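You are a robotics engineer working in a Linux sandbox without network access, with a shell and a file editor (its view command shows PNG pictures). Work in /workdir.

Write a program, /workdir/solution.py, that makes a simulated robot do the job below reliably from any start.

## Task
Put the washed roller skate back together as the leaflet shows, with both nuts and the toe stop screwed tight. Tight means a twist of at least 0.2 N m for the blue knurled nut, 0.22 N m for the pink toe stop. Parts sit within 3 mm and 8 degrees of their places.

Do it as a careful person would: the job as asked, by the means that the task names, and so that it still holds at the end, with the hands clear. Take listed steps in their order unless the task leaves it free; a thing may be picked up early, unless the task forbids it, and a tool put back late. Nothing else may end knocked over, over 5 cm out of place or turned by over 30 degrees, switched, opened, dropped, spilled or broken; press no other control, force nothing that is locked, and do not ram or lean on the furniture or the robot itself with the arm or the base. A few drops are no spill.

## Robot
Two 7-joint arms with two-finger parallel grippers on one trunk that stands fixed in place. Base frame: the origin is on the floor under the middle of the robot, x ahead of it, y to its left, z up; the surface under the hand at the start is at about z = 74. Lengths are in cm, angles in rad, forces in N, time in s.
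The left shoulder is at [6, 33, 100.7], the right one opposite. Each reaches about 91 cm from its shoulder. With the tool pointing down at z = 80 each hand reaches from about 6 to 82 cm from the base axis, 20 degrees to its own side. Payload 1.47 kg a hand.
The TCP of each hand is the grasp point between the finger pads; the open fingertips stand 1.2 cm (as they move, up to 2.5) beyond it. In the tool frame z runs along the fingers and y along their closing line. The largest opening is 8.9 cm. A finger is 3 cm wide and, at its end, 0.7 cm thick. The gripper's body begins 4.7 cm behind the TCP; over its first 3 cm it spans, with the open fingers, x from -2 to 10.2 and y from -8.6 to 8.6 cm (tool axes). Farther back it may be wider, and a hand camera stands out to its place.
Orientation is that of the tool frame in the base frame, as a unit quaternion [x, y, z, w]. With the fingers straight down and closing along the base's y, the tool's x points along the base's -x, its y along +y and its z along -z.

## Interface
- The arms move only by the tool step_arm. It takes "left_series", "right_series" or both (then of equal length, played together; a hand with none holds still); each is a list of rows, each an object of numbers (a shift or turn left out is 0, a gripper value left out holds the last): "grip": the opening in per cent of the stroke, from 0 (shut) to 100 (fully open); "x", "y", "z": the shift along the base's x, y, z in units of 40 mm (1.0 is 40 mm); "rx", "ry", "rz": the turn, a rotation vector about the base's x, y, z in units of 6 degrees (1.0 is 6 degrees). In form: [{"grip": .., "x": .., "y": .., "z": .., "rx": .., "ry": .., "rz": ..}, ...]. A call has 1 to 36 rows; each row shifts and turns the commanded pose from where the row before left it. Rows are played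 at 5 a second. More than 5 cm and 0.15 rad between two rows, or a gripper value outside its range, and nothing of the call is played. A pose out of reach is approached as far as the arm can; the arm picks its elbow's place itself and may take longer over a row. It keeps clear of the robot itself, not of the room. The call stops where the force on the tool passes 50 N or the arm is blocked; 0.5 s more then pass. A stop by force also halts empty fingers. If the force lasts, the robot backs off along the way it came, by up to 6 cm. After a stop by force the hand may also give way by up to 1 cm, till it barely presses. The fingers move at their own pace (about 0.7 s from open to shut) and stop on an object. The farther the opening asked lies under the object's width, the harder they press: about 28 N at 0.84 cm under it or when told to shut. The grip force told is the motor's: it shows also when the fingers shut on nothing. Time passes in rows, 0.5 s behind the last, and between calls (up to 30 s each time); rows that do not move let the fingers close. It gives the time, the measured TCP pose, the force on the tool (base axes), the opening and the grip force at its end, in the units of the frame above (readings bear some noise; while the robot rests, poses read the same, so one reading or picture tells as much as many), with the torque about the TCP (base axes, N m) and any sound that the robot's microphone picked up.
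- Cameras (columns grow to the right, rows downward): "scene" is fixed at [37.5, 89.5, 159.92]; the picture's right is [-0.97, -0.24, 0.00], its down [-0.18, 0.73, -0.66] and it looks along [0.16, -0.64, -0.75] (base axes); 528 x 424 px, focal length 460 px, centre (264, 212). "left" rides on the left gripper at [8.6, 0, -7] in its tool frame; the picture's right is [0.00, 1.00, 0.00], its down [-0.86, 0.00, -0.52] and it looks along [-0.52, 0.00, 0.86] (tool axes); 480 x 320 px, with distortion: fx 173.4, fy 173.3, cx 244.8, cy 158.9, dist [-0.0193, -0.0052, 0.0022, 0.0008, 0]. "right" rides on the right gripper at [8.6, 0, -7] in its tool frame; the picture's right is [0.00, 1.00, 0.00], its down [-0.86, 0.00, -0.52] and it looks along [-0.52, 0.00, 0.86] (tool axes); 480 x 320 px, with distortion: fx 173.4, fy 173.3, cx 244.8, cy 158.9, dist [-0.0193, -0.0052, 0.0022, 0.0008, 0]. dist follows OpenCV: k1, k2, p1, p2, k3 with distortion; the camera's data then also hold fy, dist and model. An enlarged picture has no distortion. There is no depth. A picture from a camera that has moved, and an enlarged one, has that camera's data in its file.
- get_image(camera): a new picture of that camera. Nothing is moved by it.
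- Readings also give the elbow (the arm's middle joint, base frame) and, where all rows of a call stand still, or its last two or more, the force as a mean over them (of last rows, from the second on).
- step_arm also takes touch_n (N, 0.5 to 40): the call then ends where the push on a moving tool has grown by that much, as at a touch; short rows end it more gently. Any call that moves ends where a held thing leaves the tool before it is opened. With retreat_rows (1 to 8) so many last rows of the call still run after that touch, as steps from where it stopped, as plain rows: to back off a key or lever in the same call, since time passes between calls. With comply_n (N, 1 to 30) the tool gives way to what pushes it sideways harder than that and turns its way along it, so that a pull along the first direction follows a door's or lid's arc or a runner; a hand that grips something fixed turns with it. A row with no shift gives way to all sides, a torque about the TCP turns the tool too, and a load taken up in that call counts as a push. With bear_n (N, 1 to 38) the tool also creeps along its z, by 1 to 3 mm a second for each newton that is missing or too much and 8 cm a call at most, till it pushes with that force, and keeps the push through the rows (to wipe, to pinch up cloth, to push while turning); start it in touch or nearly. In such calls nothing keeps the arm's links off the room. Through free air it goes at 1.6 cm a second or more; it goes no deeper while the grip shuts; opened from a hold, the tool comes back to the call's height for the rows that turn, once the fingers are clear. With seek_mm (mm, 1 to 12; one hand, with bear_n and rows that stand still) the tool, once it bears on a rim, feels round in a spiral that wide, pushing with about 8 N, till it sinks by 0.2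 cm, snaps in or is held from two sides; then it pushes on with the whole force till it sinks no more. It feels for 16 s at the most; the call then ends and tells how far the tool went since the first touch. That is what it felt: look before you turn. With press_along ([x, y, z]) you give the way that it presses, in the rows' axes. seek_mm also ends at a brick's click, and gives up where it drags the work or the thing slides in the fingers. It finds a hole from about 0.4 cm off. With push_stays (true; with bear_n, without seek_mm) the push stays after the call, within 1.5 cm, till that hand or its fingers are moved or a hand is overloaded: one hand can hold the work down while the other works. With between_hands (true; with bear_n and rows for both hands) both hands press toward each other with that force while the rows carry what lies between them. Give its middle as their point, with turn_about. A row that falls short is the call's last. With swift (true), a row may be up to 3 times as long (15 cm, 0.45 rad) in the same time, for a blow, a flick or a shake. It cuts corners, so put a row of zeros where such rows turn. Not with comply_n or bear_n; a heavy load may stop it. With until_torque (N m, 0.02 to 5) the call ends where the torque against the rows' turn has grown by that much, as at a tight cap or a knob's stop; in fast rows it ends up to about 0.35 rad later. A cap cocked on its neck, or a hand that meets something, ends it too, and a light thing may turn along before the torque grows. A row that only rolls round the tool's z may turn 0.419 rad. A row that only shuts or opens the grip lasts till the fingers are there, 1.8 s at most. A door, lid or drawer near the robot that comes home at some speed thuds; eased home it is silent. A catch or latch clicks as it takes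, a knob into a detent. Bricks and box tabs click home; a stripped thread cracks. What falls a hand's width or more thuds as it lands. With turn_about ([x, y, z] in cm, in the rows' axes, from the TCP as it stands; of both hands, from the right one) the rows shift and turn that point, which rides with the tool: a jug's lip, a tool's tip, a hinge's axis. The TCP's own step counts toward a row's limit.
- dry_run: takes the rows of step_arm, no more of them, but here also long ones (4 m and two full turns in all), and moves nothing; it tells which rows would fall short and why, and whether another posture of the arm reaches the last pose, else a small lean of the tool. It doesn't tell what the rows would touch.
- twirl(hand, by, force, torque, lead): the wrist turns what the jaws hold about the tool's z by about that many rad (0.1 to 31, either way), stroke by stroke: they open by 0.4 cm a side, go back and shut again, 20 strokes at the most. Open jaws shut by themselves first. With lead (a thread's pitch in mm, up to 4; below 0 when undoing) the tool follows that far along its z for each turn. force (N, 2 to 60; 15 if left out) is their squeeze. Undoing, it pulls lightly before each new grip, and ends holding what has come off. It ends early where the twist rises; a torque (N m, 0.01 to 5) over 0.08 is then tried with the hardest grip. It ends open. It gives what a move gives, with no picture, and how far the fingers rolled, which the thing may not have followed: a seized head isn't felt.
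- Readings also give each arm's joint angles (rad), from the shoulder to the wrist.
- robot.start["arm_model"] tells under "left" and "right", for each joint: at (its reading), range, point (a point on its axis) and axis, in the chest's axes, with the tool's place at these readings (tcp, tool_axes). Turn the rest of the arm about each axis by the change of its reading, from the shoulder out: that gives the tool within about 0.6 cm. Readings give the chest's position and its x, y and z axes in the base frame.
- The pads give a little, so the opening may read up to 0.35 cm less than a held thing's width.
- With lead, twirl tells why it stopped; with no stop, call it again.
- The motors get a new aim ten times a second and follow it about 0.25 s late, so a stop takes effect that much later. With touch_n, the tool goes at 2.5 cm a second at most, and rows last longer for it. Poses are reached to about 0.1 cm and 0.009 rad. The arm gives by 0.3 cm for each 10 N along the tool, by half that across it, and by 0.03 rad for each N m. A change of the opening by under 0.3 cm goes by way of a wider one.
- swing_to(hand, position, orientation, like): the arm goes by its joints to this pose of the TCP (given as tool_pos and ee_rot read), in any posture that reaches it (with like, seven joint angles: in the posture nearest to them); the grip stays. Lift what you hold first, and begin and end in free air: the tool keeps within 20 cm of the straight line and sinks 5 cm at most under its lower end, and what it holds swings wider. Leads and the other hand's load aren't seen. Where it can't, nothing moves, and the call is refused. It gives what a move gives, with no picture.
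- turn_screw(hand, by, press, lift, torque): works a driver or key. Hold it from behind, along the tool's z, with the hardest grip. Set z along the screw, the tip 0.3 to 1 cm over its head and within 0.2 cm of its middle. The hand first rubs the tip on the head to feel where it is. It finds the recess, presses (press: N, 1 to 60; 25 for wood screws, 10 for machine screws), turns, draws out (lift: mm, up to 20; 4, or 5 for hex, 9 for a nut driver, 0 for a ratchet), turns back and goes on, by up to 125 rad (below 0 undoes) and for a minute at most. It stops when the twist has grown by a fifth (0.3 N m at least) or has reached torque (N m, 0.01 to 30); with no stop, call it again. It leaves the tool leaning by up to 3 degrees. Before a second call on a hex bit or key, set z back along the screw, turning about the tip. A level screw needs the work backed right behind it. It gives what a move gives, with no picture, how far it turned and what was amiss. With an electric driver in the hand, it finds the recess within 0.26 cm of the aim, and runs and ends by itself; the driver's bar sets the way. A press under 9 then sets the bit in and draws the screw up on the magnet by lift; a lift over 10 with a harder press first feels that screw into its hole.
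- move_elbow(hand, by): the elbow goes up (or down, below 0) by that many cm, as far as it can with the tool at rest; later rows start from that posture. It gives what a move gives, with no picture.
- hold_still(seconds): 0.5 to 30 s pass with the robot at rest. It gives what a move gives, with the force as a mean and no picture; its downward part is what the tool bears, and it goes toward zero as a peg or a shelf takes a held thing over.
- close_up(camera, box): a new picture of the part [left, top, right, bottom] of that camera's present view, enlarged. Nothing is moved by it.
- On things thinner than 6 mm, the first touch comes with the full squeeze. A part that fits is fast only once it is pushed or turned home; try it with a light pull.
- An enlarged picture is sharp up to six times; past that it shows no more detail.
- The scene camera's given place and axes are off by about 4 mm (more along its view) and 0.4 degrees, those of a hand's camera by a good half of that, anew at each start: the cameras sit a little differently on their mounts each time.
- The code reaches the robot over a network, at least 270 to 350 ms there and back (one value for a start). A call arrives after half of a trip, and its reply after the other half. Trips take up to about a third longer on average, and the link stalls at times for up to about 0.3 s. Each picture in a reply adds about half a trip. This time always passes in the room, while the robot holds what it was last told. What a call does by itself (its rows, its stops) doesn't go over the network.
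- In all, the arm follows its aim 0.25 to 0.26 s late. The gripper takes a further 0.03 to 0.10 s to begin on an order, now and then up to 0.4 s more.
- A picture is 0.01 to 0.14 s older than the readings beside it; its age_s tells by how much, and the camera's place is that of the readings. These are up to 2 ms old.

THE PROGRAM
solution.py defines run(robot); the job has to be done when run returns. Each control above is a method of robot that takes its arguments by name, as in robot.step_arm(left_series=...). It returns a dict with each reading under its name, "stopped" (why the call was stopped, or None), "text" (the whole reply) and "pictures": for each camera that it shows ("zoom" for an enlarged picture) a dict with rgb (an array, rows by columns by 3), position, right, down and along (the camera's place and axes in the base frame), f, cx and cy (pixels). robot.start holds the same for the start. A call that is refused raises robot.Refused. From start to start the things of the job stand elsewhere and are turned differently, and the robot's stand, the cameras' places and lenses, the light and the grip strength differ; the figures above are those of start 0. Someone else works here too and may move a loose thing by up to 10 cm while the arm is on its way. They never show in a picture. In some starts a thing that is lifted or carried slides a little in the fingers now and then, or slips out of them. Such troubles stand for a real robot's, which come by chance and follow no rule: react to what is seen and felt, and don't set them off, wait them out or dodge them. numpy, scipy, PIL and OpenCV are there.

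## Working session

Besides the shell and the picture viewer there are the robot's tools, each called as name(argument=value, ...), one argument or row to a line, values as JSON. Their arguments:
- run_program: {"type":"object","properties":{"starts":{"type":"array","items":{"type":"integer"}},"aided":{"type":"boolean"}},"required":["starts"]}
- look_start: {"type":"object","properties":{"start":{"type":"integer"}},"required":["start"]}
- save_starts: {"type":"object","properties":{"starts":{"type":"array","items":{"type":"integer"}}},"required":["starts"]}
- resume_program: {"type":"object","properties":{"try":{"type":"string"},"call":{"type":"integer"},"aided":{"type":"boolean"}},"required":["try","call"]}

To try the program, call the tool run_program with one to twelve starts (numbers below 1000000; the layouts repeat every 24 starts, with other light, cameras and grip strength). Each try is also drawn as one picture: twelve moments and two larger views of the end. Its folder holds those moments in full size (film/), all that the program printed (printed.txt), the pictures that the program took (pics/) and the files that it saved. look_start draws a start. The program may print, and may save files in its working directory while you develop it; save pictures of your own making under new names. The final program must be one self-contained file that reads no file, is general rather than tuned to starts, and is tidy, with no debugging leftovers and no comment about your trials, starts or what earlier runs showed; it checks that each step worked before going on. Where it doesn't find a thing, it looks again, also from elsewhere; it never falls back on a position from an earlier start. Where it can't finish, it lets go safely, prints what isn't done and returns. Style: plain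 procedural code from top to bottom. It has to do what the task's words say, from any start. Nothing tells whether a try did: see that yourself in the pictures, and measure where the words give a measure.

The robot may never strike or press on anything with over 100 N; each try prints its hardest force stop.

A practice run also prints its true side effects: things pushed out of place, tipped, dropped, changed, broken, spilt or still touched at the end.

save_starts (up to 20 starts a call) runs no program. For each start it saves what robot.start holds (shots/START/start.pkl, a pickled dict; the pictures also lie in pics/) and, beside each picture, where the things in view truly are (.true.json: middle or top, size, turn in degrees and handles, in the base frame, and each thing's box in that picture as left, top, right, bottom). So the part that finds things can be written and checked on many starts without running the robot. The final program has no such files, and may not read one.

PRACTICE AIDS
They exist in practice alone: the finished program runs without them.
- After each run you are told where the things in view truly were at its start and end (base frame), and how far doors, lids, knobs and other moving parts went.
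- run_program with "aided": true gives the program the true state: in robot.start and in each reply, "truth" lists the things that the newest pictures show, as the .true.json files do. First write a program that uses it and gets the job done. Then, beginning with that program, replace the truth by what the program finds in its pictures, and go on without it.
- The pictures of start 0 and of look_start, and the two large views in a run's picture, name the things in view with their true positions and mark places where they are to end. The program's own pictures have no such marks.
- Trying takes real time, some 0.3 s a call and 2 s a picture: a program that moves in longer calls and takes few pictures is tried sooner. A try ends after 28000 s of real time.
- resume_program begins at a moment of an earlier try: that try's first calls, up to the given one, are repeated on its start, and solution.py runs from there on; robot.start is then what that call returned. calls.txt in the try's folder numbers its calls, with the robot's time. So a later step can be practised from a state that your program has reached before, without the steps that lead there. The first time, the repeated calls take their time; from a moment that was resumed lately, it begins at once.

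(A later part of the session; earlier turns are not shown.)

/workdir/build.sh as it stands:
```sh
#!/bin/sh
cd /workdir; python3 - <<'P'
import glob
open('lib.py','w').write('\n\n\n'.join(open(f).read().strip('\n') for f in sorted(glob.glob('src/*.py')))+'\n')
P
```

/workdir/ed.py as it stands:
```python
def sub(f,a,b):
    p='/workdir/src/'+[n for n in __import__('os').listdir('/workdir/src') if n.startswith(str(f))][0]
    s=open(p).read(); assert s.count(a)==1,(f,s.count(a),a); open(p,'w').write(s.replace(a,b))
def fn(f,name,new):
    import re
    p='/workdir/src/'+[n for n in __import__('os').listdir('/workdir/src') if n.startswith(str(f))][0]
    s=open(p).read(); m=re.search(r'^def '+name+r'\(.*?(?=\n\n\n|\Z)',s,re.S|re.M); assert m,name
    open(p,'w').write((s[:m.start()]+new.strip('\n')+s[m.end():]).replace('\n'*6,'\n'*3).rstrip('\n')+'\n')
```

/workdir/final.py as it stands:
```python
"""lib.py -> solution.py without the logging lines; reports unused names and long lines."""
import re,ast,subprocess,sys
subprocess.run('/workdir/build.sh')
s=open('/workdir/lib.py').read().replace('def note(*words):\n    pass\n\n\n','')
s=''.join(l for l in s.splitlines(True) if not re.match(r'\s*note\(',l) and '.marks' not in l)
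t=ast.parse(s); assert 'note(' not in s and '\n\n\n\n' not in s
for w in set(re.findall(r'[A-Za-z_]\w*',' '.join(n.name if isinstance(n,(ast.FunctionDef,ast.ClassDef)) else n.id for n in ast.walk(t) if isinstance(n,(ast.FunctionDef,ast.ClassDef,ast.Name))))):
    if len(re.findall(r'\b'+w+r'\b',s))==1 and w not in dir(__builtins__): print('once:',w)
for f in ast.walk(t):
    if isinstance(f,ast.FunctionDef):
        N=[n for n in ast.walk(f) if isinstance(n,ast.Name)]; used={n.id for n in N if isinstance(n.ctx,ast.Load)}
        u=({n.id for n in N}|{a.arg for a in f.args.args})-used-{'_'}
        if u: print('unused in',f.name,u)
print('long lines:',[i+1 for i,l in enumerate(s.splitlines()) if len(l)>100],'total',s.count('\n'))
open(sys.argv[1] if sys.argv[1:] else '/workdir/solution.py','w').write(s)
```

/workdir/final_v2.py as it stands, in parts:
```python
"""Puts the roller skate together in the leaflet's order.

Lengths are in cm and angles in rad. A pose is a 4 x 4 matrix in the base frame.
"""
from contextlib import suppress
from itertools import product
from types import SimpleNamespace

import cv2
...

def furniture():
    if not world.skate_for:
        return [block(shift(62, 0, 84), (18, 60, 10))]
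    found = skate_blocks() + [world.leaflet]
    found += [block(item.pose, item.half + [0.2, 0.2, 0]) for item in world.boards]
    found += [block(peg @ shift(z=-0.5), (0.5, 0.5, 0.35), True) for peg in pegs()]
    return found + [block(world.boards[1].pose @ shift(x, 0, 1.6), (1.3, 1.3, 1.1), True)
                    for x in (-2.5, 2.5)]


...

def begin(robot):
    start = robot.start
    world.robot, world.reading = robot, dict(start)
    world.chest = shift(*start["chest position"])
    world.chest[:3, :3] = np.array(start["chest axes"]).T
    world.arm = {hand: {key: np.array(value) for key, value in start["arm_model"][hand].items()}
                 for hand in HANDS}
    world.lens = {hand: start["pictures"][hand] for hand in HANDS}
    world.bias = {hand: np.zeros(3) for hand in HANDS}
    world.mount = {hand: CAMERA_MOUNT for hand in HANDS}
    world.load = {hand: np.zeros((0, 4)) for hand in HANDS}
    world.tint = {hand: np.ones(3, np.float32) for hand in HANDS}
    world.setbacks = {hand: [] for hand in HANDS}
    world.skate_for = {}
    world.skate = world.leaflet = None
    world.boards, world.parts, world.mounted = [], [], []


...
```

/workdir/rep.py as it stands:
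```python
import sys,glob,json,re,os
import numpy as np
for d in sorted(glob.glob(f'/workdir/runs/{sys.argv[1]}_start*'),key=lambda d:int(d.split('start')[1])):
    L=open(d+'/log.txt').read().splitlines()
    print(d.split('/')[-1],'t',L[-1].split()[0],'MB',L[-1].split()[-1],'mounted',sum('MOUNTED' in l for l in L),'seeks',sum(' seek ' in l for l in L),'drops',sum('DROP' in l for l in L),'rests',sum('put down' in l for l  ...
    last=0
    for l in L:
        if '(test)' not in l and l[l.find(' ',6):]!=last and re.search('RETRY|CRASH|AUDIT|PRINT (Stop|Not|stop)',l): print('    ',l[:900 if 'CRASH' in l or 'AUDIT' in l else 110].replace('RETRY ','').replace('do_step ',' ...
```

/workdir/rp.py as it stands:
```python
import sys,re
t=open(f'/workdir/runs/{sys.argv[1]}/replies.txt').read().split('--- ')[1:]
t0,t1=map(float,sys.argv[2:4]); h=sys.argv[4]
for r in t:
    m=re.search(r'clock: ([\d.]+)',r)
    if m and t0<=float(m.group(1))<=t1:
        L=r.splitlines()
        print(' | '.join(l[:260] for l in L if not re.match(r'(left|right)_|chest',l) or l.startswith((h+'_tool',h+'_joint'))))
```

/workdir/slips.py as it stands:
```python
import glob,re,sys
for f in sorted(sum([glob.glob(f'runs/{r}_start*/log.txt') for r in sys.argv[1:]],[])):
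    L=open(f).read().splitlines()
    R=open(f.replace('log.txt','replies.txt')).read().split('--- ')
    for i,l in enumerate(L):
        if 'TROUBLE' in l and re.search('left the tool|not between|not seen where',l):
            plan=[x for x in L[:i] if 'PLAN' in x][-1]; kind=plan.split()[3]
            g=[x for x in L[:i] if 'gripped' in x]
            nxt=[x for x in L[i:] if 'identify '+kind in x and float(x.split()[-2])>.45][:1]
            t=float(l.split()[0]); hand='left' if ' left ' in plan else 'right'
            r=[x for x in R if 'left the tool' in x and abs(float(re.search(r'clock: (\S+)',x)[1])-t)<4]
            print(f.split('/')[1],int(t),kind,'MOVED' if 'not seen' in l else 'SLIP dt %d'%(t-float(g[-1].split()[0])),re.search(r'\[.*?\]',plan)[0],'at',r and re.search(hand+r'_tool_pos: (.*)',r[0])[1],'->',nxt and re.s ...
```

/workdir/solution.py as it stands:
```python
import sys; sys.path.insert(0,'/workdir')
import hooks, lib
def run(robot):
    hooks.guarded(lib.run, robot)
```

run_program(
  starts=[36,37,38,39,40,41,42,43,44,45],
)

```text
start 36: the program ran to its end; ended at 1713 s after 645 calls; force stops 0; side effects: none; picture: runs/033_start36/film.png
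truly, at the start (base frame, cm): brass washer middle [54.5, -18.3, 76.0], turned -93.0 degrees; brass washer middle [54.2, -24.5, 76.0], turned -93.0 degrees; brass washer middle [53.9, -30.7, 76.0], turned -93.0 degrees; brass washer middle [53.7, -36.9, 76.0], turned -93.0 degrees; brass washer middle [62.0, -18.6, 76.0], turned -93.0 degrees; pivot cup middle [50.4, 15.7, 74.9], turned -125.0 degrees; yellow barrel cushion middle [72.6, -39.2, 75.6], turned -106.0 degrees; red cone cushion middle [43.0, -33.5, 74.5], turned 64.0 degrees; wheeled truck middle [44.2, -1.2, 76.6], turned -166.0 degrees; pivot cup middle [72.0, 36.2, 74.9], turned 47.0 degrees; yellow barrel cushion middle [31.9, -25.6, 74.6], turned -2.0 degrees; red cone cushion middle [67.8, -15.1, 75.2], turned 53.0 degrees; wheeled truck middle [69.2, 6.7, 76.6], turned -133.0 degrees; blue knurled nut middle [69.5, -5.2, 74.9], turned -44.0 degrees; blue knurled nut middle [71.6, -29.0, 75.9], turned 34.0 degrees; pink toe stop middle [88.4, -26.9, 75.4], turned 65.0 degrees
truly, at the end (base frame, cm): brass washer middle [58.0, -7.8, 89.1], turned -93.0 degrees; brass washer middle [58.1, -0.2, 89.1], turned -51.0 degrees; brass washer middle [58.0, -0.2, 92.5], turned -13.0 degrees; brass washer middle [58.0, 9.9, 92.5], turned -29.0 degrees; brass washer middle [58.0, 10.0, 89.1], turned -50.0 degrees; yellow barrel cushion middle [58.1, -0.2, 89.9], turned -51.0 degrees; red cone cushion middle [58.0, -0.3, 91.7], turned 155.0 degrees; wheeled truck middle [57.9, -2.2, 92.2], turned -93.0 degrees; yellow barrel cushion middle [58.0, 9.9, 89.9], turned 39.0 degrees; red cone cushion middle [58.0, 9.9, 91.7], turned 50.0 degrees; wheeled truck middle [58.2, 11.8, 92.2], turned 88.0 degrees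; blue knurled nut middle [58.0, -0.3, 93.6], turned 87.0 degrees; blue knurled nut middle [58.0, 9.9, 93.6], turned 43.0 degrees; pink toe stop middle [58.0, -7.8, 90.7], turned 90.0 degrees

start 37: the program ran to its end; ended at 1928 s after 764 calls; force stops 0; side effects: none; picture: runs/033_start37/film.png
truly, at the start (base frame, cm): brass washer middle [54.6, -14.1, 76.0], turned -75.0 degrees; brass washer middle [56.3, -20.0, 76.0], turned -75.0 degrees; brass washer middle [57.9, -26.0, 76.0], turned -75.0 degrees; brass washer middle [59.6, -32.0, 76.0], turned -75.0 degrees; brass washer middle [61.8, -12.1, 76.0], turned -75.0 degrees; pivot cup middle [82.7, 40.7, 74.9], turned -15.0 degrees; yellow barrel cushion middle [47.6, -0.3, 74.6], turned -68.0 degrees; red cone cushion middle [53.8, -0.7, 74.5], turned 94.0 degrees; wheeled truck middle [58.3, 50.0, 77.0], turned -93.0 degrees; pivot cup middle [68.8, 7.8, 74.9], turned -125.0 degrees; yellow barrel cushion middle [33.2, -7.8, 74.6], turned 143.0 degrees; wheeled truck middle [35.8, 30.5, 76.6], turned -56.0 degrees; blue knurled nut middle [33.2, -19.9, 74.9], turned 127.0 degrees; blue knurled nut middle [66.5, -11.4, 75.9], turned -29.0 degrees; pink toe stop middle [60.0, -1.0, 75.4], turned -59.0 degrees
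truly, at the end (base frame, cm): brass washer middle [58.0, 20.0, 89.1], turned -48.0 degrees; brass washer middle [58.0, 9.7, 89.1], turned -31.0 degrees; brass washer middle [58.1, 9.7, 92.5], turned -11.0 degrees; brass washer middle [58.0, 19.8, 92.5], turned -58.0 degrees; brass washer middle [57.9, 2.2, 89.1], turned -44.0 degrees; yellow barrel cushion middle [57.9, 19.9, 89.9], turned -54.0 degrees; red cone cushion middle [58.0, 9.8, 91.7], turned -94.0 degrees; wheeled truck middle [57.9, 7.9, 92.2], turned -93.0 degrees; yellow barrel cushion middle [58.0, 9.6, 89.9], turned -176.0 degrees; red cone cushion middle [58.0, 19.9, 91.7], turned -98.0 degrees; wheeled truck middle [58.2, 21.8, 92.2], turned 88.0 degrees; blue knurled nut middle [58.0, 19.9, 93.6], turned 109.0 degrees; blue knurled nut middle [58.0, 9.7, 93.6], turned -33.0 degrees; pink toe stop middle [58.0, 2.2, 90.7], turned -36.0 degrees

start 38: the program ran to its end; ended at 1748 s after 645 calls; force stops 0; side effects: none; picture: runs/033_start38/film.png
truly, at the start (base frame, cm): brass washer middle [45.2, 9.4, 76.0], turned -115.0 degrees; brass washer middle [42.5, 3.8, 76.0], turned -115.0 degrees; brass washer middle [39.8, -1.8, 76.0], turned -115.0 degrees; brass washer middle [37.2, -7.4, 76.0], turned -115.0 degrees; brass washer middle [51.9, 6.2, 76.0], turned -115.0 degrees; pivot cup middle [72.9, 42.4, 74.9], turned 37.0 degrees; yellow barrel cushion middle [52.6, -27.6, 74.6], turned 88.0 degrees; red cone cushion middle [69.3, 5.7, 74.5], turned 34.0 degrees; wheeled truck middle [46.6, 54.0, 77.6], turned 156.0 degrees; pivot cup middle [75.8, 38.2, 74.9], turned 147.0 degrees; yellow barrel cushion middle [69.7, 12.1, 74.6], turned 94.0 degrees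; red cone cushion middle [71.2, -1.5, 74.5], turned 47.0 degrees; wheeled truck middle [39.8, 24.8, 76.6], turned 56.0 degrees; blue knurled nut middle [81.5, -20.5, 74.9], turned 159.0 degrees; blue knurled nut middle [37.6, 7.5, 75.2], turned 63.0 degrees; pink toe stop middle [63.9, -27.9, 75.4], turned -71.0 degrees
truly, at the end (base frame, cm): brass washer middle [57.9, 14.8, 89.1], turned -88.0 degrees; brass washer middle [58.0, 24.9, 89.1], turned -88.0 degrees; brass washer middle [58.0, 14.7, 92.5], turned -171.0 degrees; brass washer middle [58.0, 25.0, 92.5], turned -172.0 degrees; brass washer middle [58.0, 7.1, 89.1], turned -55.0 degrees; yellow barrel cushion middle [58.0, 24.9, 89.9], turned 130.0 degrees; red cone cushion middle [58.0, 14.7, 91.7], turned 42.0 degrees; wheeled truck middle [57.9, 12.9, 92.2], turned -94.0 degrees; pivot cup middle [58.1, 28.5, 89.1], turned 17.0 degrees; red cone cushion middle [57.9, 24.9, 91.7], turned -51.0 degrees; wheeled truck middle [58.1, 26.7, 92.2], turned 87.0 degrees; blue knurled nut middle [58.0, 24.9, 93.6], turned 166.0 degrees; blue knurled nut middle [58.0, 14.7, 93.6], turned 41.0 degrees; pink toe stop middle [58.0, 7.2, 90.7], turned -48.0 degrees

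start 39: the program ran to its end; ended at 1811 s after 673 calls; force stops 0; side effects: none; picture: runs/033_start39/film.png
truly, at the start (base frame, cm): brass washer middle [51.8, -27.0, 76.0], turned -89.0 degrees; brass washer middle [51.9, -33.2, 76.0], turned -89.0 degrees; brass washer middle [52.0, -39.4, 76.0], turned -89.0 degrees; brass washer middle [52.1, -45.6, 76.0], turned -89.0 degrees; brass washer middle [59.3, -26.9, 76.0], turned -89.0 degrees; yellow barrel cushion middle [47.7, -42.3, 75.6], turned -14.0 degrees; red cone cushion middle [41.6, -22.2, 74.5], turned 176.0 degrees; wheeled truck middle [44.5, 4.7, 76.6], turned -166.0 degrees; pivot cup middle [79.6, 27.0, 74.9], turned 47.0 degrees; yellow barrel cushion middle [49.8, -14.7, 74.6], turned 110.0 degrees; red cone cushion middle [69.1, -8.9, 74.5], turned 150.0 degrees; wheeled truck middle [71.3, 13.5, 76.6], turned 22.0 degrees; blue knurled nut middle [70.4, 3.8, 74.9], turned -54.0 degrees; blue knurled nut middle [75.5, -1.9, 74.9], turned -141.0 degrees; pink toe stop middle [70.2, -19.6, 75.4], turned -177.0 degrees; truck rest middle [58.0, 28.0, 75.6], turned -90.0 degrees
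truly, at the end (base frame, cm): brass washer middle [58.0, 4.8, 89.1], turned -31.0 degrees; brass washer middle [58.1, -5.3, 89.1], turned -77.0 degrees; brass washer middle [57.9, -5.3, 92.5], turned 7.0 degrees; brass washer middle [58.0, 4.8, 92.5], turned 4.0 degrees; brass washer middle [58.2, -12.8, 89.1], turned -74.0 degrees; pivot cup middle [57.9, -8.9, 89.1], turned -126.0 degrees; yellow barrel cushion middle [58.0, -5.3, 89.9], turned 11.0 degrees; red cone cushion middle [58.0, 5.0, 91.7], turned 137.0 degrees; wheeled truck middle [57.9, -7.1, 92.2], turned -92.0 degrees; yellow barrel cushion middle [58.0, 5.0, 89.9], turned 166.0 degrees; red cone cushion middle [57.9, -5.3, 91.7], turned 112.0 degrees; wheeled truck middle [58.1, 6.8, 92.2], turned 85.0 degrees; blue knurled nut middle [58.0, -5.3, 93.6], turned -168.0 degrees; blue knurled nut middle [58.0, 4.9, 93.6], turned 150.0 degrees; pink toe stop middle [58.0, -12.8, 90.7], turned 162.0 degrees

start 40: the program ran to its end; ended at 1782 s after 669 calls; force stops 0; side effects: none; picture: runs/033_start40/film.png
truly, at the start (base frame, cm): brass washer middle [46.9, 0.2, 76.0], turned -86.0 degrees; brass washer middle [47.3, -6.0, 76.0], turned -86.0 degrees; brass washer middle [47.7, -12.2, 76.0], turned -86.0 degrees; brass washer middle [48.1, -18.4, 76.0], turned -86.0 degrees; brass washer middle [54.4, 0.7, 76.0], turned -86.0 degrees; pivot cup middle [64.6, 40.0, 74.9], turned 132.0 degrees; yellow barrel cushion middle [74.1, -14.9, 74.6], turned 138.0 degrees; red cone cushion middle [70.6, 24.0, 74.5], turned 5.0 degrees; wheeled truck middle [64.8, 71.0, 76.6], turned -96.0 degrees; pivot cup middle [69.0, 49.7, 74.9], turned -72.0 degrees; yellow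 barrel cushion middle [57.0, -6.9, 75.6], turned 62.0 degrees; red cone cushion middle [76.6, -9.3, 74.5], turned -2.0 degrees; wheeled truck middle [45.1, 32.1, 76.6], turned 123.0 degrees; blue knurled nut middle [39.1, 10.6, 74.9], turned 49.0 degrees; blue knurled nut middle [63.5, -20.1, 75.9], turned 126.0 degrees; pink toe stop middle [65.2, 11.1, 75.4], turned 84.0 degrees
truly, at the end (base frame, cm): brass washer middle [58.1, 19.7, 89.1], turned -54.0 degrees; brass washer middle [57.9, 29.9, 89.1], turned -40.0 degrees; brass washer middle [58.0, 19.8, 92.5], turned -140.0 degrees; brass washer middle [58.0, 30.0, 92.5], turned -141.0 degrees; brass washer middle [58.0, 12.2, 89.1], turned -71.0 degrees; pivot cup middle [58.1, 33.5, 89.1], turned -127.0 degrees; yellow barrel cushion middle [58.0, 29.9, 89.9], turned -151.0 degrees; red cone cushion middle [57.9, 29.9, 91.7], turned 28.0 degrees; wheeled truck middle [57.8, 17.8, 92.2], turned -92.0 degrees; yellow barrel cushion middle [58.0, 19.7, 89.9], turned 90.0 degrees; red cone cushion middle [58.0, 19.7, 91.7], turned 65.0 degrees; wheeled truck middle [58.2, 31.6, 92.2], turned 87.0 degrees; blue knurled nut middle [58.0, 19.7, 93.6], turned 15.0 degrees; blue knurled nut middle [58.0, 29.9, 93.6], turned -138.0 degrees; pink toe stop middle [58.0, 12.2, 90.7], turned 75.0 degrees

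start 41: the program ran to its end; ended at 1970 s after 701 calls; force stops 0; side effects: none; picture: runs/033_start41/film.png
truly, at the start (base frame, cm): brass washer middle [54.1, -3.8, 76.0], turned -93.0 degrees; brass washer middle [53.7, -10.0, 76.0], turned -93.0 degrees; brass washer middle [53.4, -16.2, 76.0], turned -93.0 degrees; brass washer middle [53.0, -22.4, 76.0], turned -93.0 degrees; brass washer middle [61.6, -4.3, 76.0], turned -93.0 degrees; pivot cup middle [46.4, 23.9, 74.9], turned -129.0 degrees; yellow barrel cushion middle [72.7, 3.0, 74.6], turned -162.0 degrees; red cone cushion middle [64.7, -34.0, 74.5], turned 98.0 degrees; wheeled truck middle [54.9, 54.1, 77.0], turned -44.0 degrees; pivot cup middle [64.9, 25.4, 74.9], turned 105.0 degrees; yellow barrel cushion middle [78.9, -13.1, 74.6], turned 99.0 degrees; red cone cushion middle [67.7, 4.1, 74.5], turned -61.0 degrees; wheeled truck middle [47.9, 33.6, 76.6], turned -101.0 degrees; blue knurled nut middle [71.4, 22.8, 74.9], turned 61.0 degrees; blue knurled nut middle [84.2, -5.5, 74.9], turned 117.0 degrees; pink toe stop middle [31.8, -6.2, 75.4], turned 14.0 degrees
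truly, at the end (base frame, cm): brass washer middle [58.0, 2.3, 89.1], turned -153.0 degrees; brass washer middle [57.9, 20.0, 89.1], turned -64.0 degrees; brass washer middle [58.0, 9.7, 92.5], turned -150.0 degrees; brass washer middle [58.0, 19.9, 92.5], turned 29.0 degrees; brass washer middle [58.0, 9.7, 89.1], turned -174.0 degrees; pivot cup middle [57.9, 6.1, 89.1], turned -96.0 degrees; red cone cushion middle [58.0, 20.0, 91.7], turned 90.0 degrees; wheeled truck middle [57.9, 7.9, 92.2], turned -93.0 degrees; yellow barrel cushion middle [58.0, 19.9, 89.9], turned 124.0 degrees; red cone cushion middle [58.0, 9.7, 91.7], turned 110.0 degrees; wheeled truck middle [58.1, 21.8, 92.2], turned 87.0 degrees; blue knurled nut middle [58.0, 19.9, 93.6], turned -111.0 degrees; blue knurled nut middle [58.0, 9.7, 93.6], turned 26.0 degrees; pink toe stop middle [58.0, 2.2, 90.7], turned 24.0 degrees

start 42: the program ran to its end; ended at 1686 s after 610 calls; force stops 0; side effects: none; picture: runs/033_start42/film.png
truly, at the start (base frame, cm): brass washer middle [53.5, 1.3, 76.0], turned -90.0 degrees; brass washer middle [53.5, -4.9, 76.0], turned -90.0 degrees; brass washer middle [53.5, -11.1, 76.0], turned -90.0 degrees; brass washer middle [53.5, -17.3, 76.0], turned -90.0 degrees; brass washer middle [61.0, 1.3, 76.0], turned -90.0 degrees; pivot cup middle [70.2, 43.2, 74.9], turned 170.0 degrees; yellow barrel cushion middle [68.7, 24.0, 74.6], turned 20.0 degrees; red cone cushion middle [47.8, 14.0, 74.5], turned 77.0 degrees; wheeled truck middle [56.8, 56.0, 77.6], turned 40.0 degrees; yellow barrel cushion middle [75.3, 13.0, 74.6], turned 101.0 degrees; red cone cushion middle [71.9, 33.3, 74.5], turned -160.0 degrees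; wheeled truck middle [73.5, 58.0, 76.6], turned 2.0 degrees; blue knurled nut middle [38.8, -15.4, 74.9], turned 118.0 degrees; blue knurled nut middle [65.9, 0.0, 75.9], turned -88.0 degrees; pink toe stop middle [68.8, -25.8, 75.4], turned 108.0 degrees; parts board middle [61.0, -8.0, 75.1], turned -90.0 degrees
truly, at the end (base frame, cm): brass washer middle [58.0, 19.7, 89.1], turned -79.0 degrees; brass washer middle [58.0, 29.9, 89.1], turned -46.0 degrees; brass washer middle [58.1, 19.8, 92.5], turned -146.0 degrees; brass washer middle [58.0, 30.0, 92.5], turned -146.0 degrees; brass washer middle [58.0, 12.2, 89.1], turned -75.0 degrees; red cone cushion middle [58.0, 19.7, 91.7], turned -156.0 degrees; wheeled truck middle [58.1, 31.6, 92.2], turned 88.0 degrees; yellow barrel cushion middle [57.9, 29.9, 89.9], turned 128.0 degrees; red cone cushion middle [58.0, 29.9, 91.7], turned -109.0 degrees; wheeled truck middle [57.8, 17.9, 92.2], turned -93.0 degrees; blue knurled nut middle [58.0, 29.9, 93.6], turned 139.0 degrees; blue knurled nut middle [58.0, 19.7, 93.6], turned -112.0 degrees; pink toe stop middle [58.0, 12.2, 90.7], turned 126.0 degrees

start 43: the program ran to its end; ended at 1888 s after 703 calls; force stops 0; side effects: none; picture: runs/033_start43/film.png
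truly, at the start (base frame, cm): brass washer middle [51.2, -1.8, 76.0], turned -112.0 degrees; brass washer middle [48.9, -7.5, 76.0], turned -112.0 degrees; brass washer middle [46.6, -13.3, 76.0], turned -112.0 degrees; brass washer middle [44.2, -19.0, 76.0], turned -112.0 degrees; brass washer middle [58.2, -4.6, 76.0], turned -112.0 degrees; pivot cup middle [73.2, 45.9, 74.9], turned 50.0 degrees; yellow barrel cushion middle [71.1, 8.1, 74.6], turned 60.0 degrees; red cone cushion middle [81.3, -18.7, 74.5], turned -173.0 degrees; wheeled truck middle [83.9, 49.4, 76.6], turned -140.0 degrees; pivot cup middle [66.2, 27.9, 74.9], turned -1.0 degrees; yellow barrel cushion middle [80.9, -13.3, 74.6], turned 161.0 degrees; red cone cushion middle [62.5, 26.4, 74.5], turned -91.0 degrees; wheeled truck middle [42.3, 21.2, 76.6], turned -123.0 degrees; blue knurled nut middle [81.5, -27.2, 74.9], turned 159.0 degrees; blue knurled nut middle [73.4, 19.1, 74.9], turned 77.0 degrees; pink toe stop middle [69.9, -35.8, 75.4], turned -164.0 degrees
truly, at the end (base frame, cm): brass washer middle [58.0, 2.2, 89.1], turned -111.0 degrees; brass washer middle [58.0, 9.7, 89.1], turned -86.0 degrees; brass washer middle [58.0, 9.7, 92.5], turned -170.0 degrees; brass washer middle [58.0, 19.9, 92.5], turned -155.0 degrees; brass washer middle [58.1, 19.9, 89.1], turned 19.0 degrees; yellow barrel cushion middle [57.9, 19.9, 89.9], turned 86.0 degrees; wheeled truck middle [57.9, 7.9, 92.2], turned -93.0 degrees; pivot cup middle [58.1, 23.5, 89.1], turned 72.0 degrees; yellow barrel cushion middle [58.1, 9.7, 89.9], turned -159.0 degrees; red cone cushion middle [58.0, 9.7, 91.7], turned 81.0 degrees; wheeled truck middle [58.1, 21.7, 92.2], turned 87.0 degrees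; blue knurled nut middle [58.0, 9.7, 93.6], turned 91.0 degrees; blue knurled nut middle [58.0, 19.9, 93.6], turned -52.0 degrees; pink toe stop middle [58.0, 2.2, 90.7], turned -153.0 degrees

start 44: the program ran to its end; ended at 1873 s after 743 calls; force stops 0; side effects: none; picture: runs/033_start44/film.png
truly, at the start (base frame, cm): brass washer middle [56.6, -10.0, 76.0], turned -91.0 degrees; brass washer middle [56.5, -16.2, 76.0], turned -91.0 degrees; brass washer middle [56.5, -22.3, 76.0], turned -91.0 degrees; brass washer middle [56.4, -28.5, 76.0], turned -91.0 degrees; brass washer middle [64.1, -10.0, 76.0], turned -91.0 degrees; yellow barrel cushion middle [47.2, -2.6, 74.6], turned -175.0 degrees; red cone cushion middle [60.7, -41.7, 74.5], turned -142.0 degrees; wheeled truck middle [71.7, 44.7, 76.6], turned 12.0 degrees; pivot cup middle [38.6, 34.6, 74.9], turned -41.0 degrees; yellow barrel cushion middle [77.2, -12.6, 75.1], turned -60.0 degrees; red cone cushion middle [72.1, 10.1, 74.5], turned -166.0 degrees; wheeled truck middle [49.0, 45.5, 77.0], turned -21.0 degrees; blue knurled nut middle [36.5, 5.1, 74.9], turned -158.0 degrees; blue knurled nut middle [64.9, 1.9, 74.9], turned -124.0 degrees; pink toe stop middle [63.9, -26.8, 76.4], turned -47.0 degrees
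truly, at the end (base frame, cm): brass washer middle [58.0, -2.7, 89.1], turned 30.0 degrees; brass washer middle [58.1, 14.9, 89.1], turned -54.0 degrees; brass washer middle [58.1, 4.7, 92.5], turned -27.0 degrees; brass washer middle [58.0, 14.8, 92.5], turned -27.0 degrees; yellow barrel cushion middle [58.0, 14.9, 89.9], turned -103.0 degrees; red cone cushion middle [57.9, 4.7, 91.7], turned -45.0 degrees; wheeled truck middle [57.9, 2.9, 92.2], turned -93.0 degrees; pivot cup middle [57.9, 1.1, 89.1], turned -128.0 degrees; red cone cushion middle [58.0, 14.9, 91.7], turned 119.0 degrees; wheeled truck middle [58.2, 16.7, 92.2], turned 88.0 degrees; blue knurled nut middle [58.0, 14.9, 93.6], turned -159.0 degrees; blue knurled nut middle [58.0, 4.7, 93.6], turned -15.0 degrees; pink toe stop middle [58.0, -2.8, 90.7], turned -40.0 degrees

start 45: the program ran to its end; ended at 1980 s after 759 calls; force stops 0; side effects: none; picture: runs/033_start45/film.png
truly, at the start (base frame, cm): brass washer middle [53.5, -8.7, 76.0], turned -90.0 degrees; brass washer middle [53.5, -14.9, 76.0], turned -90.0 degrees; brass washer middle [53.5, -21.1, 76.0], turned -90.0 degrees; brass washer middle [53.5, -27.3, 76.0], turned -90.0 degrees; brass washer middle [61.0, -8.7, 76.0], turned -90.0 degrees; pivot cup middle [37.9, 15.5, 74.9], turned -129.0 degrees; yellow barrel cushion middle [40.6, -16.2, 74.6], turned 112.0 degrees; red cone cushion middle [62.2, -1.6, 74.5], turned -91.0 degrees; wheeled truck middle [69.3, 55.7, 76.6], turned 111.0 degrees; yellow barrel cushion middle [76.0, 0.4, 74.6], turned 7.0 degrees; red cone cushion middle [88.5, -10.0, 74.5], turned -80.0 degrees; wheeled truck middle [56.6, 45.9, 77.6], turned 102.0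 degrees; blue knurled nut middle [47.5, -21.1, 75.2], turned 92.0 degrees; blue knurled nut middle [63.5, -18.5, 75.9], turned -65.0 degrees; pink toe stop middle [67.9, 4.0, 75.4], turned -160.0 degrees; truck rest middle [50.9, 44.7, 75.6], turned -84.0 degrees
truly, at the end (base frame, cm): brass washer middle [58.0, 19.9, 89.1], turned -55.0 degrees; brass washer middle [58.0, 9.7, 89.1], turned -60.0 degrees; brass washer middle [58.0, 9.7, 92.5], turned -29.0 degrees; brass washer middle [58.0, 19.8, 92.5], turned 38.0 degrees; brass washer middle [58.0, 2.3, 89.1], turned -74.0 degrees; pivot cup middle [57.9, 6.1, 89.1], turned 161.0 degrees; yellow barrel cushion middle [58.0, 9.7, 89.9], turned 154.0 degrees; wheeled truck middle [57.9, 7.9, 92.2], turned -94.0 degrees; yellow barrel cushion middle [58.0, 20.0, 89.9], turned 6.0 degrees; red cone cushion middle [58.0, 19.9, 91.7], turned -174.0 degrees; wheeled truck middle [58.1, 21.6, 92.2], turned 87.0 degrees; blue knurled nut middle [58.0, 19.9, 93.6], turned -123.0 degrees; blue knurled nut middle [58.0, 9.7, 93.6], turned -68.0 degrees; pink toe stop middle [58.0, 2.2, 90.7], turned 89.0 degrees
```

```bash
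cd /workdir && python3 rep.py 033 | cut -c1-150; python3 slips.py 033 | cut -c1-150; python3 final.py final_v2.py
```

```text
033_start36 t 1712 MB 316 mounted 16 seeks 5 drops 0 rests 0 search 0 twirl ['25.27', '37.93', '37.93']
033_start37 t 1927 MB 315 mounted 16 seeks 4 drops 0 rests 3 search 0 twirl ['25.08', '37.93', '38.85']
     692 #142 the cup is not seen where it was
033_start38 t 1748 MB 314 mounted 16 seeks 2 drops 0 rests 1 search 0 twirl ['25.29', '37.94', '38.17']
033_start39 t 1811 MB 318 mounted 16 seeks 5 drops 0 rests 1 search 0 twirl ['25.17', '37.94', '38.66']
033_start40 t 1781 MB 317 mounted 16 seeks 8 drops 0 rests 0 search 0 twirl ['25.64', '38.29', '38.10']
     1156 #210 the nut is not between the fingers
033_start41 t 1969 MB 315 mounted 16 seeks 3 drops 0 rests 2 search 0 twirl ['25.39', '62.59', '45.40']
033_start42 t 1685 MB 318 mounted 16 seeks 1 drops 0 rests 0 search 0 twirl ['25.29', '38.28', '38.29']
033_start43 t 1887 MB 314 mounted 16 seeks 3 drops 0 rests 3 search 0 twirl ['25.10', '38.21', '37.93']
033_start44 t 1872 MB 316 mounted 16 seeks 7 drops 0 rests 2 search 0 twirl ['25.29', '37.75', '37.93']
     1215 #223 the washer is not between the fingers
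033_start45 t 1980 MB 316 mounted 16 seeks 5 drops 0 rests 2 search 0 twirl ['25.39', '37.93', '38.17']
     1641 #248 the arm fell short of its goal
033_start37 692 cup MOVED [69.02 7.8 74.95] at [] -> [67.76 -1.02 74.95] 0
033_start40 1153 nut SLIP dt 1 [39.14 10.53 74.9] at [] -> [39.03 10.69 74.9] 0
033_start44 1212 washer SLIP dt 2 [56.42 -28.53 76] at [54.65, -29.16, 82.34] -> [56.44 -28.74 76] 0
long lines: [] total 2058
```

View /workdir/runs/033_start44/film.png

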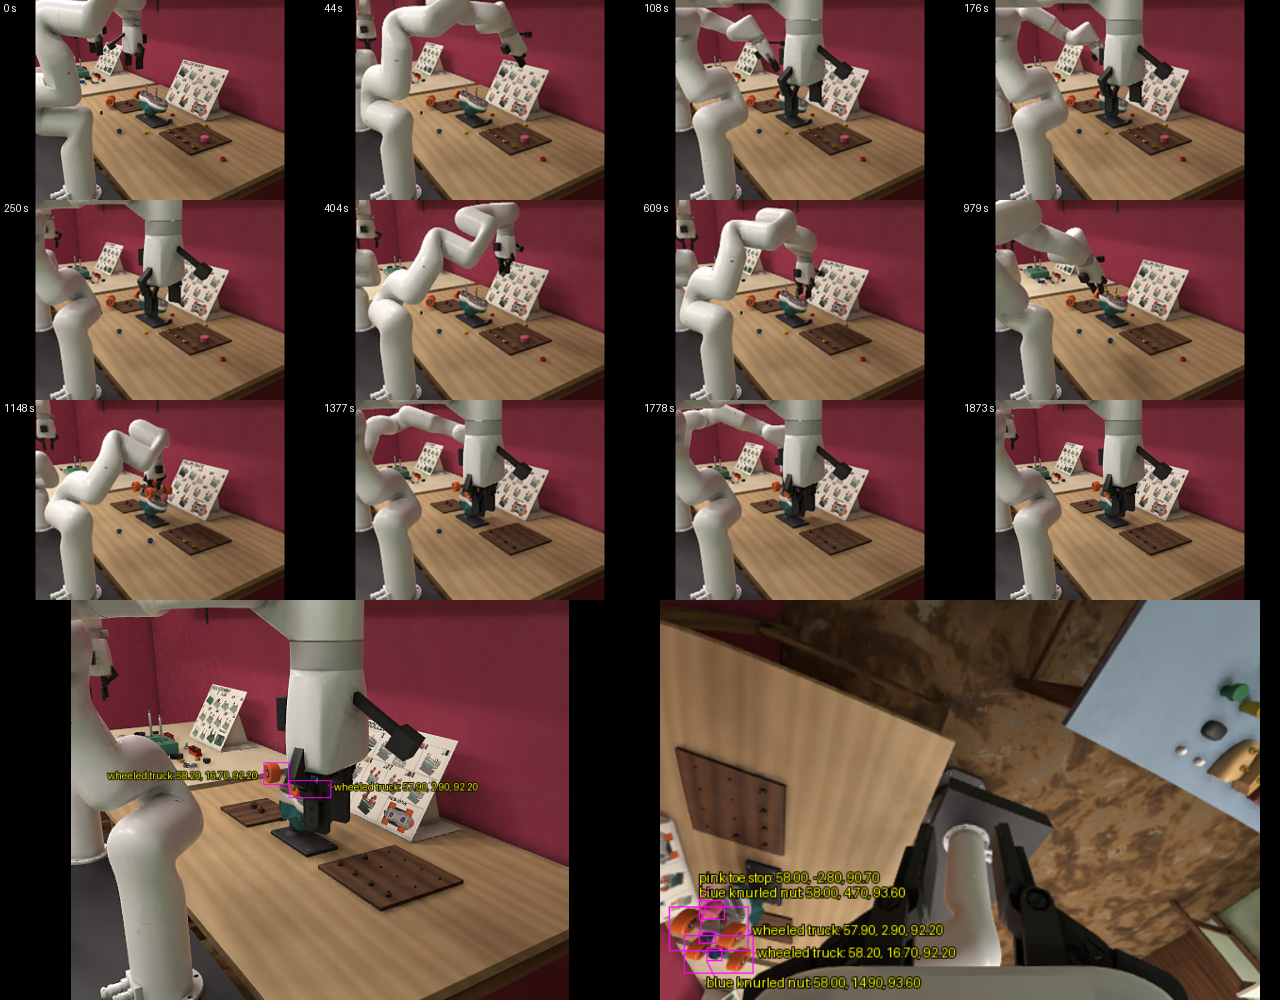

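```bash
cd /workdir && awk '$1>=1615 && $1<=1690' runs/033_start45/log.txt | cut -c1-150 | head -14; python3 rp.py 033_start45 1620 1641 right | cut -c1-400 | tail -4; for d in runs/0{18,19,24,30,33}_start*; do grep gripped $d/log.txt 2>/dev/null | awk -v d=${d##*start} '$NF>10{s+=$NF;n++}END{if(n)printf "%s:%.1f\n", d, s/n}'; done | sort -t: -k2 -n | uniq | head -14 | tr '\n' ' '; grep "twirl" runs/033_start41/log.txt | cut -c1-100
```

```text
1617 #247 centre [-.01 -.07 .05]
1627 #247 snug 0.23 2.39 -0.72 None
1629 #248 shows nut [.03 -.09 .00] [.00 .00 .00] 0.90 0.87
1629 #248 MOUNTED nut
1629 #248 == call 661 nut
1629 #248 PLAN nut [47.52 -21.11 75.24] 90 right 30 [-.68 -.00 2.28] 2.48 0.70 3.50 1.73 [57.99 19.9 93.58] 0
1636 #248 route right 18 -0.60 1.90 0.40
1641 #248 TROUBLE the arm fell short of its goal
1641 #248 RETRY do_step the arm fell short of its goal
1641 #248 == call 663 nut
1647 #248 unwind right True [-.00 -.00 -.00 -.00 -.00 .01 .00]
1657 #250 unwind right True [.04 -.00 -.04 .00 -.02 .00 .01]
1658 #251 inspect [47.52 -21.11 75.24] right 1
1658 #251   identify nut 9.00 [47.52 -21.15 75.24] 89 0.83 0.79
step_arm {} | clock: 1626.7 | right_tool_pos: [18.93, -62.02, 111.96] | right_joint angles: [-1.124, -0.52, -0.016, 2.087, -0.014, 1.576, 0.014] | left joints allow a turn about the tool's z of: [2.443, -3.84]
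step_arm {} | clock: 1628.0 | right_tool_pos: [18.94, -62.02, 111.96] | right_joint angles: [-1.124, -0.522, -0.016, 2.087, -0.014, 1.576, 0.014] | left joints allow a turn about the tool's z of: [2.443, -3.84]
step_arm {} | clock: 1629.4 | right_tool_pos: [18.94, -62.02, 111.96] | right_joint angles: [-1.124, -0.522, -0.016, 2.087, -0.014, 1.576, 0.014] | left joints allow a turn about the tool's z of: [2.443, -3.84]
step_arm {} | clock: 1636.3 | right_tool_pos: [18.95, -62.02, 111.96] | right_joint angles: [-1.122, -0.52, -0.016, 2.087, -0.014, 1.576, 0.014] | left joints allow a turn about the tool's z of: [4.538, -4.014]
35:21.8 26:21.9 3:21.9 41:21.9 20:23.7 21:23.8 31:23.8 15:23.9 29:25.8 37:25.8 23:25.9 8:26.2 34:26.8 43:26.9 562 #129 twirl 13.00 None [-.02 -.01 2.86] 5.35
624 #130 twirl 25.39 rose [.05 -.05 2.62] 5.45
1272 #228 twirl 13.00 None [-.00 .01 2.95] 3.59
1323 #230 twirl 26.01 None [-.01 -.01 2.8] 3.59
1373 #231 twirl 39.01 None [-.03 .03 2.61] 3.71
1438 #233 twirl 51.94 None [.11 -.01 2.58] 3.76
1503 #235 twirl 62.40 None [.09 .01 2.78] 3.65
1516 #236 twirl 62.59 rose [.04 -.03 2.76] 3.83
1717 #256 twirl 13.00 None [-.02 .02 2.93] 3.79
1768 #257 twirl 26.01 None [-.03 -.07 2.76] 3.77
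1822 #259 twirl 39.01 None [.02 -.02 2.68] 3.77
1872 #261 twirl 45.40 rose [.01 -.04 2.78] 3.75
```

```bash
cd /workdir && python3 rp.py 033_start45 1637 1642 right | cut -c1-480;  awk '$1>=1658 && $1<=1700' runs/033_start45/log.txt | cut -c1-150 | head -5; grep -h -o "out of reach, approached as far as the arm can: .*" runs/03[03]_*/replies.txt | sed 's/.*(row [0-9]*: //; s/;.*//' | sort | uniq -c
```

```text
step_arm {} | clock: 1641.2 | right_tool_pos: [31.51, -40.26, 94.02] | right_joint angles: [0.908, -1.976, -0.688, 3.161, -1.395, 1.81, 1.363] | right hand out of reach, approached as far as the arm can: row 10 (row 10: joint 4 at its end (1 is at the shoulder); short by 3.0 cm and 0.087 rad) | right joints allow a turn about the tool's z of: [1.745, -4.363]
1658 #251 inspect [47.52 -21.11 75.24] right 1
1658 #251   identify nut 9.00 [47.52 -21.15 75.24] 89 0.83 0.79
1658 #251 PLAN nut [47.52 -21.15 75.24] 89 right 30 [-.98 -.00 2.28] 2.48 1.30 3.50 1.27 [57.99 19.9 93.58] 0
1666 #251 unwind right True [-.04 .00 .03 .00 .02 -.02 -.01]
1669 #252 hover [.03 .02] 0.90
      1 joint 4 at its end (1 is at the shoulder)
```

```bash
cd /workdir && grep -h "RETRY" runs/0{24,29,30,31,32,33}_*/log.txt | grep -v do_step | cut -d' ' -f3-9 | sort | uniq -c | sort -rn | head; grep -h "RETRY" runs/0{24,29,30,31,32,33}_*/log.txt | grep do_step | cut -d' ' -f4-12 | sed 's/row [0-9]*.*//; s/\(washer\|cup\|cone\|barrel\|nut\|stop\|truck\) /X /' | sort | uniq -c | sort -rn | head -20; grep -h calibrated runs/03[03]_*/log.txt | awk '{print $NF}' | sort -n | head -3 | tr '\n' ' '; grep -h " shows " runs/03[03]_*/log.txt | awk '{k=$4; v=$(NF-1)+0.5*$NF; if(!(k in m)||v<m[k])m[k]=v; if(!(k in n)||$(NF-1)<n[k])n[k]=$(NF-1)}END{for(k in m)print k,m[k],n[k]}'
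```

```text
     65 do_step the arm stopped: the held thing left the
     28 do_step no hand can get at the washer
     27 do_step the X is not seen where it was
     16 do_step no hand can get at the cup
     14 do_step no hand can get at the truck
      9 do_step the arm stopped in 
      9 do_step the X is not between the fingers
      8 do_step the arm fell short of its goal
      4 do_step no X was found
      2 do_step the fingers missed the stop
      2 do_step the arm has no clear way
      1 do_step no hand can get at the stop
      1 do_step no hand can get at the barrel
0.65 0.66 0.68 barrel 0.8 0.65
nut 1.175 0.71
washer 0.755 0.48
truck 0.885 0.66
cone 0.575 0.45
cup 0.67 0.49
stop 0.925 0.76
```

```bash
cd /workdir && grep " shows " runs/03[0-3]_*/log.txt | awk '$(NF-1)+0.5*$NF<0.76' | cut -c6-120; grep -A4 "shows cone" runs/03[03]_*/log.txt | grep -B2 -A3 "0.45 0.25" | cut -c6-130
```

```text
030_start29/log.txt:398 #107 shows washer [-.07 .06 .00] [.00 .00 -.00] 0.61 0.29
030_start29/log.txt:729 #139 shows cup [.03 .02 .00] [.00 .00 -.00] 0.54 0.36
030_start32/log.txt:719 #145 shows cup [-.00 -.07 .00] [.00 .00 -.00] 0.58 0.32
030_start33/log.txt:749 #142 shows cup [-.02 -.09 .00] [.00 .00 -.00] 0.56 0.39
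030_start33/log.txt:1075 #187 shows cone [.04 -.10 .00] [.00 .00 .00] 0.54 0.38
030_start34/log.txt:870 #160 shows cup [-.00 .01 .00] [.00 .00 -.00] 0.49 0.36
031_start34/log.txt:810 #151 shows cup [-.07 -.12 .00] [.00 .00 -.00] 0.46 0.30
032_start17/log.txt:754 #151 shows cup [-.04 .02 .00] [.00 .00 .00] 0.51 0.34
032_start22/log.txt:701 #137 shows cup [.04 -.00 .00] [.00 .00 -.00] 0.53 0.43
033_start38/log.txt:686 #133 shows cup [-.04 .02 .00] [.00 .00 -.00] 0.56 0.36
033_start39/log.txt:1022 #187 shows cone [-.03 -.07 .00] [.00 .00 -.00] 0.45 0.25
033_start38/log.txt-1000 #184 unwind left True [-.48 -.00 .48 .00 .01 -.00 -.01]

033_start39/log.txt:1022 #187 shows cone [-.03 -.07 .00] [.00 .00 -.00] 0.45 0.25
033_start39/log.txt-1030 #187 unwind right True [-.04 .00 .04 -.00 .01 -.00 -.01]
033_start39/log.txt:1033 #188 shows cone [-.06 .07 .00] [.00 .00 -.00] 0.69 0.80
033_start39/log.txt:1036 #189 shows cone [-.06 -.00 .00] [.00 .00 -.00] 0.74 0.68
```

```bash
cd /workdir && cat > e5.py <<'E'
from ed import *
sub(10,'''"""Puts the roller skate together in the leaflet's order.

''','''"""Puts the roller skate together in the leaflet's order.

The hand cameras survey the table, and are set right against the skate's pins. Each part is found
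by its colour and outline, gripped, measured again in the fingers, lowered onto its place by touch
and checked there. A part that lies awkwardly is first set down in the open and taken anew; one that
has been moved or dropped is looked for again. The toe stop and the nuts are tightened by torque.

''')
sub(50,'''def furniture():
''','''def furniture():
    """What stands on the table. Till that has been found, the table's whole middle is avoided."""
''')
sub(90,'''def begin(robot):
''','''def begin(robot):
    """Sets up the record of the run from the robot's first readings."""
''')
E
python3 e5.py && python3 final.py && cp solution.py final_v2.py && python3 -c "
import ast;t=ast.parse(open('/workdir/solution.py').read())
print([ast.unparse(n) for n in t.body if isinstance(n,(ast.Import,ast.ImportFrom))])" && cd /tmp && cp /workdir/solution.py chk.py && python3 -c "import chk; print(chk.run)" && cd /workdir && grep -n "open(\|pickle\|truth\|print(\|sleep" solution.py; grep -n "#" solution.py | grep -v -- "-----" | cut -c1-130; sed -n '/^def sight_again/,/^def close_in/p;/^def identify/,/^def forget/p' solution.py | head -40
```

```text
long lines: [] total 2065
['from contextlib import suppress', 'from itertools import product', 'from types import SimpleNamespace', 'import cv2', 'import numpy as np', 'from numpy.linalg import inv, norm', 'from scipy.spatial.transform import Rotation']
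<function run at 0x7fcbfdd39620>
2027:            print("Trying again:", trouble)
2059:        print("The skate is put together, with the nuts and the toe stop tight.")
2061:        print("Stopped because", trouble)
2062:        print("Not done:", ", ".join(name for name, _, goals in STEPS if open_places(goals)))
25:WRIST = 24.7  # how far the wrist lies behind the TCP
27:# Everything that is known about the present run; filled by begin().
129:# The skate's origin lies between the kingpins, level with their seats; x points to the toe.
134:# A truck's origin is the middle of its axle (y); x points from the ring to the pivot pin.
168:# The leaflet's steps: a name, the kind of part, and its places in the skate's frame.
1138:    colours = ("stop", "cone") if kind == "stop" else lookalikes(kind)  # pink is red in the shade
1329:# Where a part is gripped, in its own frame, and how far the fingertips may go past that point.
1336:# From roomy to cramped: spare, back and dodge as in rate_tools, a turn between TURNS, and a cost.
1355:    # A leaning hand gets at a flat washer only with the very corners of its fingers.
1538:    # On its side, a part is easiest to take with its top toward the robot.
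1572:TIGHT_TORQUE = {"stop": 0.42, "nut": 0.3}  # N m, with a reserve over what the task asks for
1573:# A nut drags its truck a little way round the kingpin, so the truck is set the other way first.
1644:    # A flat washer leaves so little to grip that the fingers have to rest on the ground.
1821:        # Well past the thread's end the fingers are slipping, and cannot give the whole reserve.
1827:            # Tight so soon, it is cocked on the thread: undo it and set it on afresh.
def identify(part, views):
    """Settles what a sighting is and just how it lies; says if it is a part at all."""
    fits = []
    for kind in lookalikes(part.kind):
        pose, merit = locate(kind, part.pose, views)
        colour = colour_share(kind, pose, views)
        if merit + 0.3 * colour > 0.6 and apart(pose, part.pose) < 3.5 and pose[2, 3] > TABLE_Z:
            expected = missing(kind) + 2 * (kind == "washer" and on_peg(pose))
            fits.append((merit + 0.3 * colour + 0.08 * expected, kind, pose))
    if fits:
        _, part.kind, part.pose = max(fits, key=lambda fit: fit[0])
        part.exact = True
    return bool(fits)


def forget(part):
def sight_again(part, view):
    """Finds a part in a picture from close by. Doubt calls for an inspection, but only once."""
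    fits = [(*best_fit(kind, [part.pose @ shift(z=half_height(part.kind) - half_height(kind))],
                       [view], ALL_WAYS[:2], 0.4), kind) for kind in lookalikes(part.kind)]
    seen, merit, kind = max(fits, key=lambda fit: fit[1] + 0.03 * (fit[2] == part.kind))
    if kind != part.kind and merit > 0.7:
        part.kind, part.pose = kind, seen
        raise Trouble("the part has turned out to be a %s" % kind)
    if (merit < (0.45 if kind == "truck" else 0.6)
            and (part.doubted is None or apart(part.doubted, part.pose) > 0.4)):
        part.doubted, part.glimpses = part.pose, [view]
        raise Trouble("the %s is not seen where it was" % part.kind)
    return seen if kind == part.kind and merit > 0.35 else part.pose


def close_in(part, plan):
```

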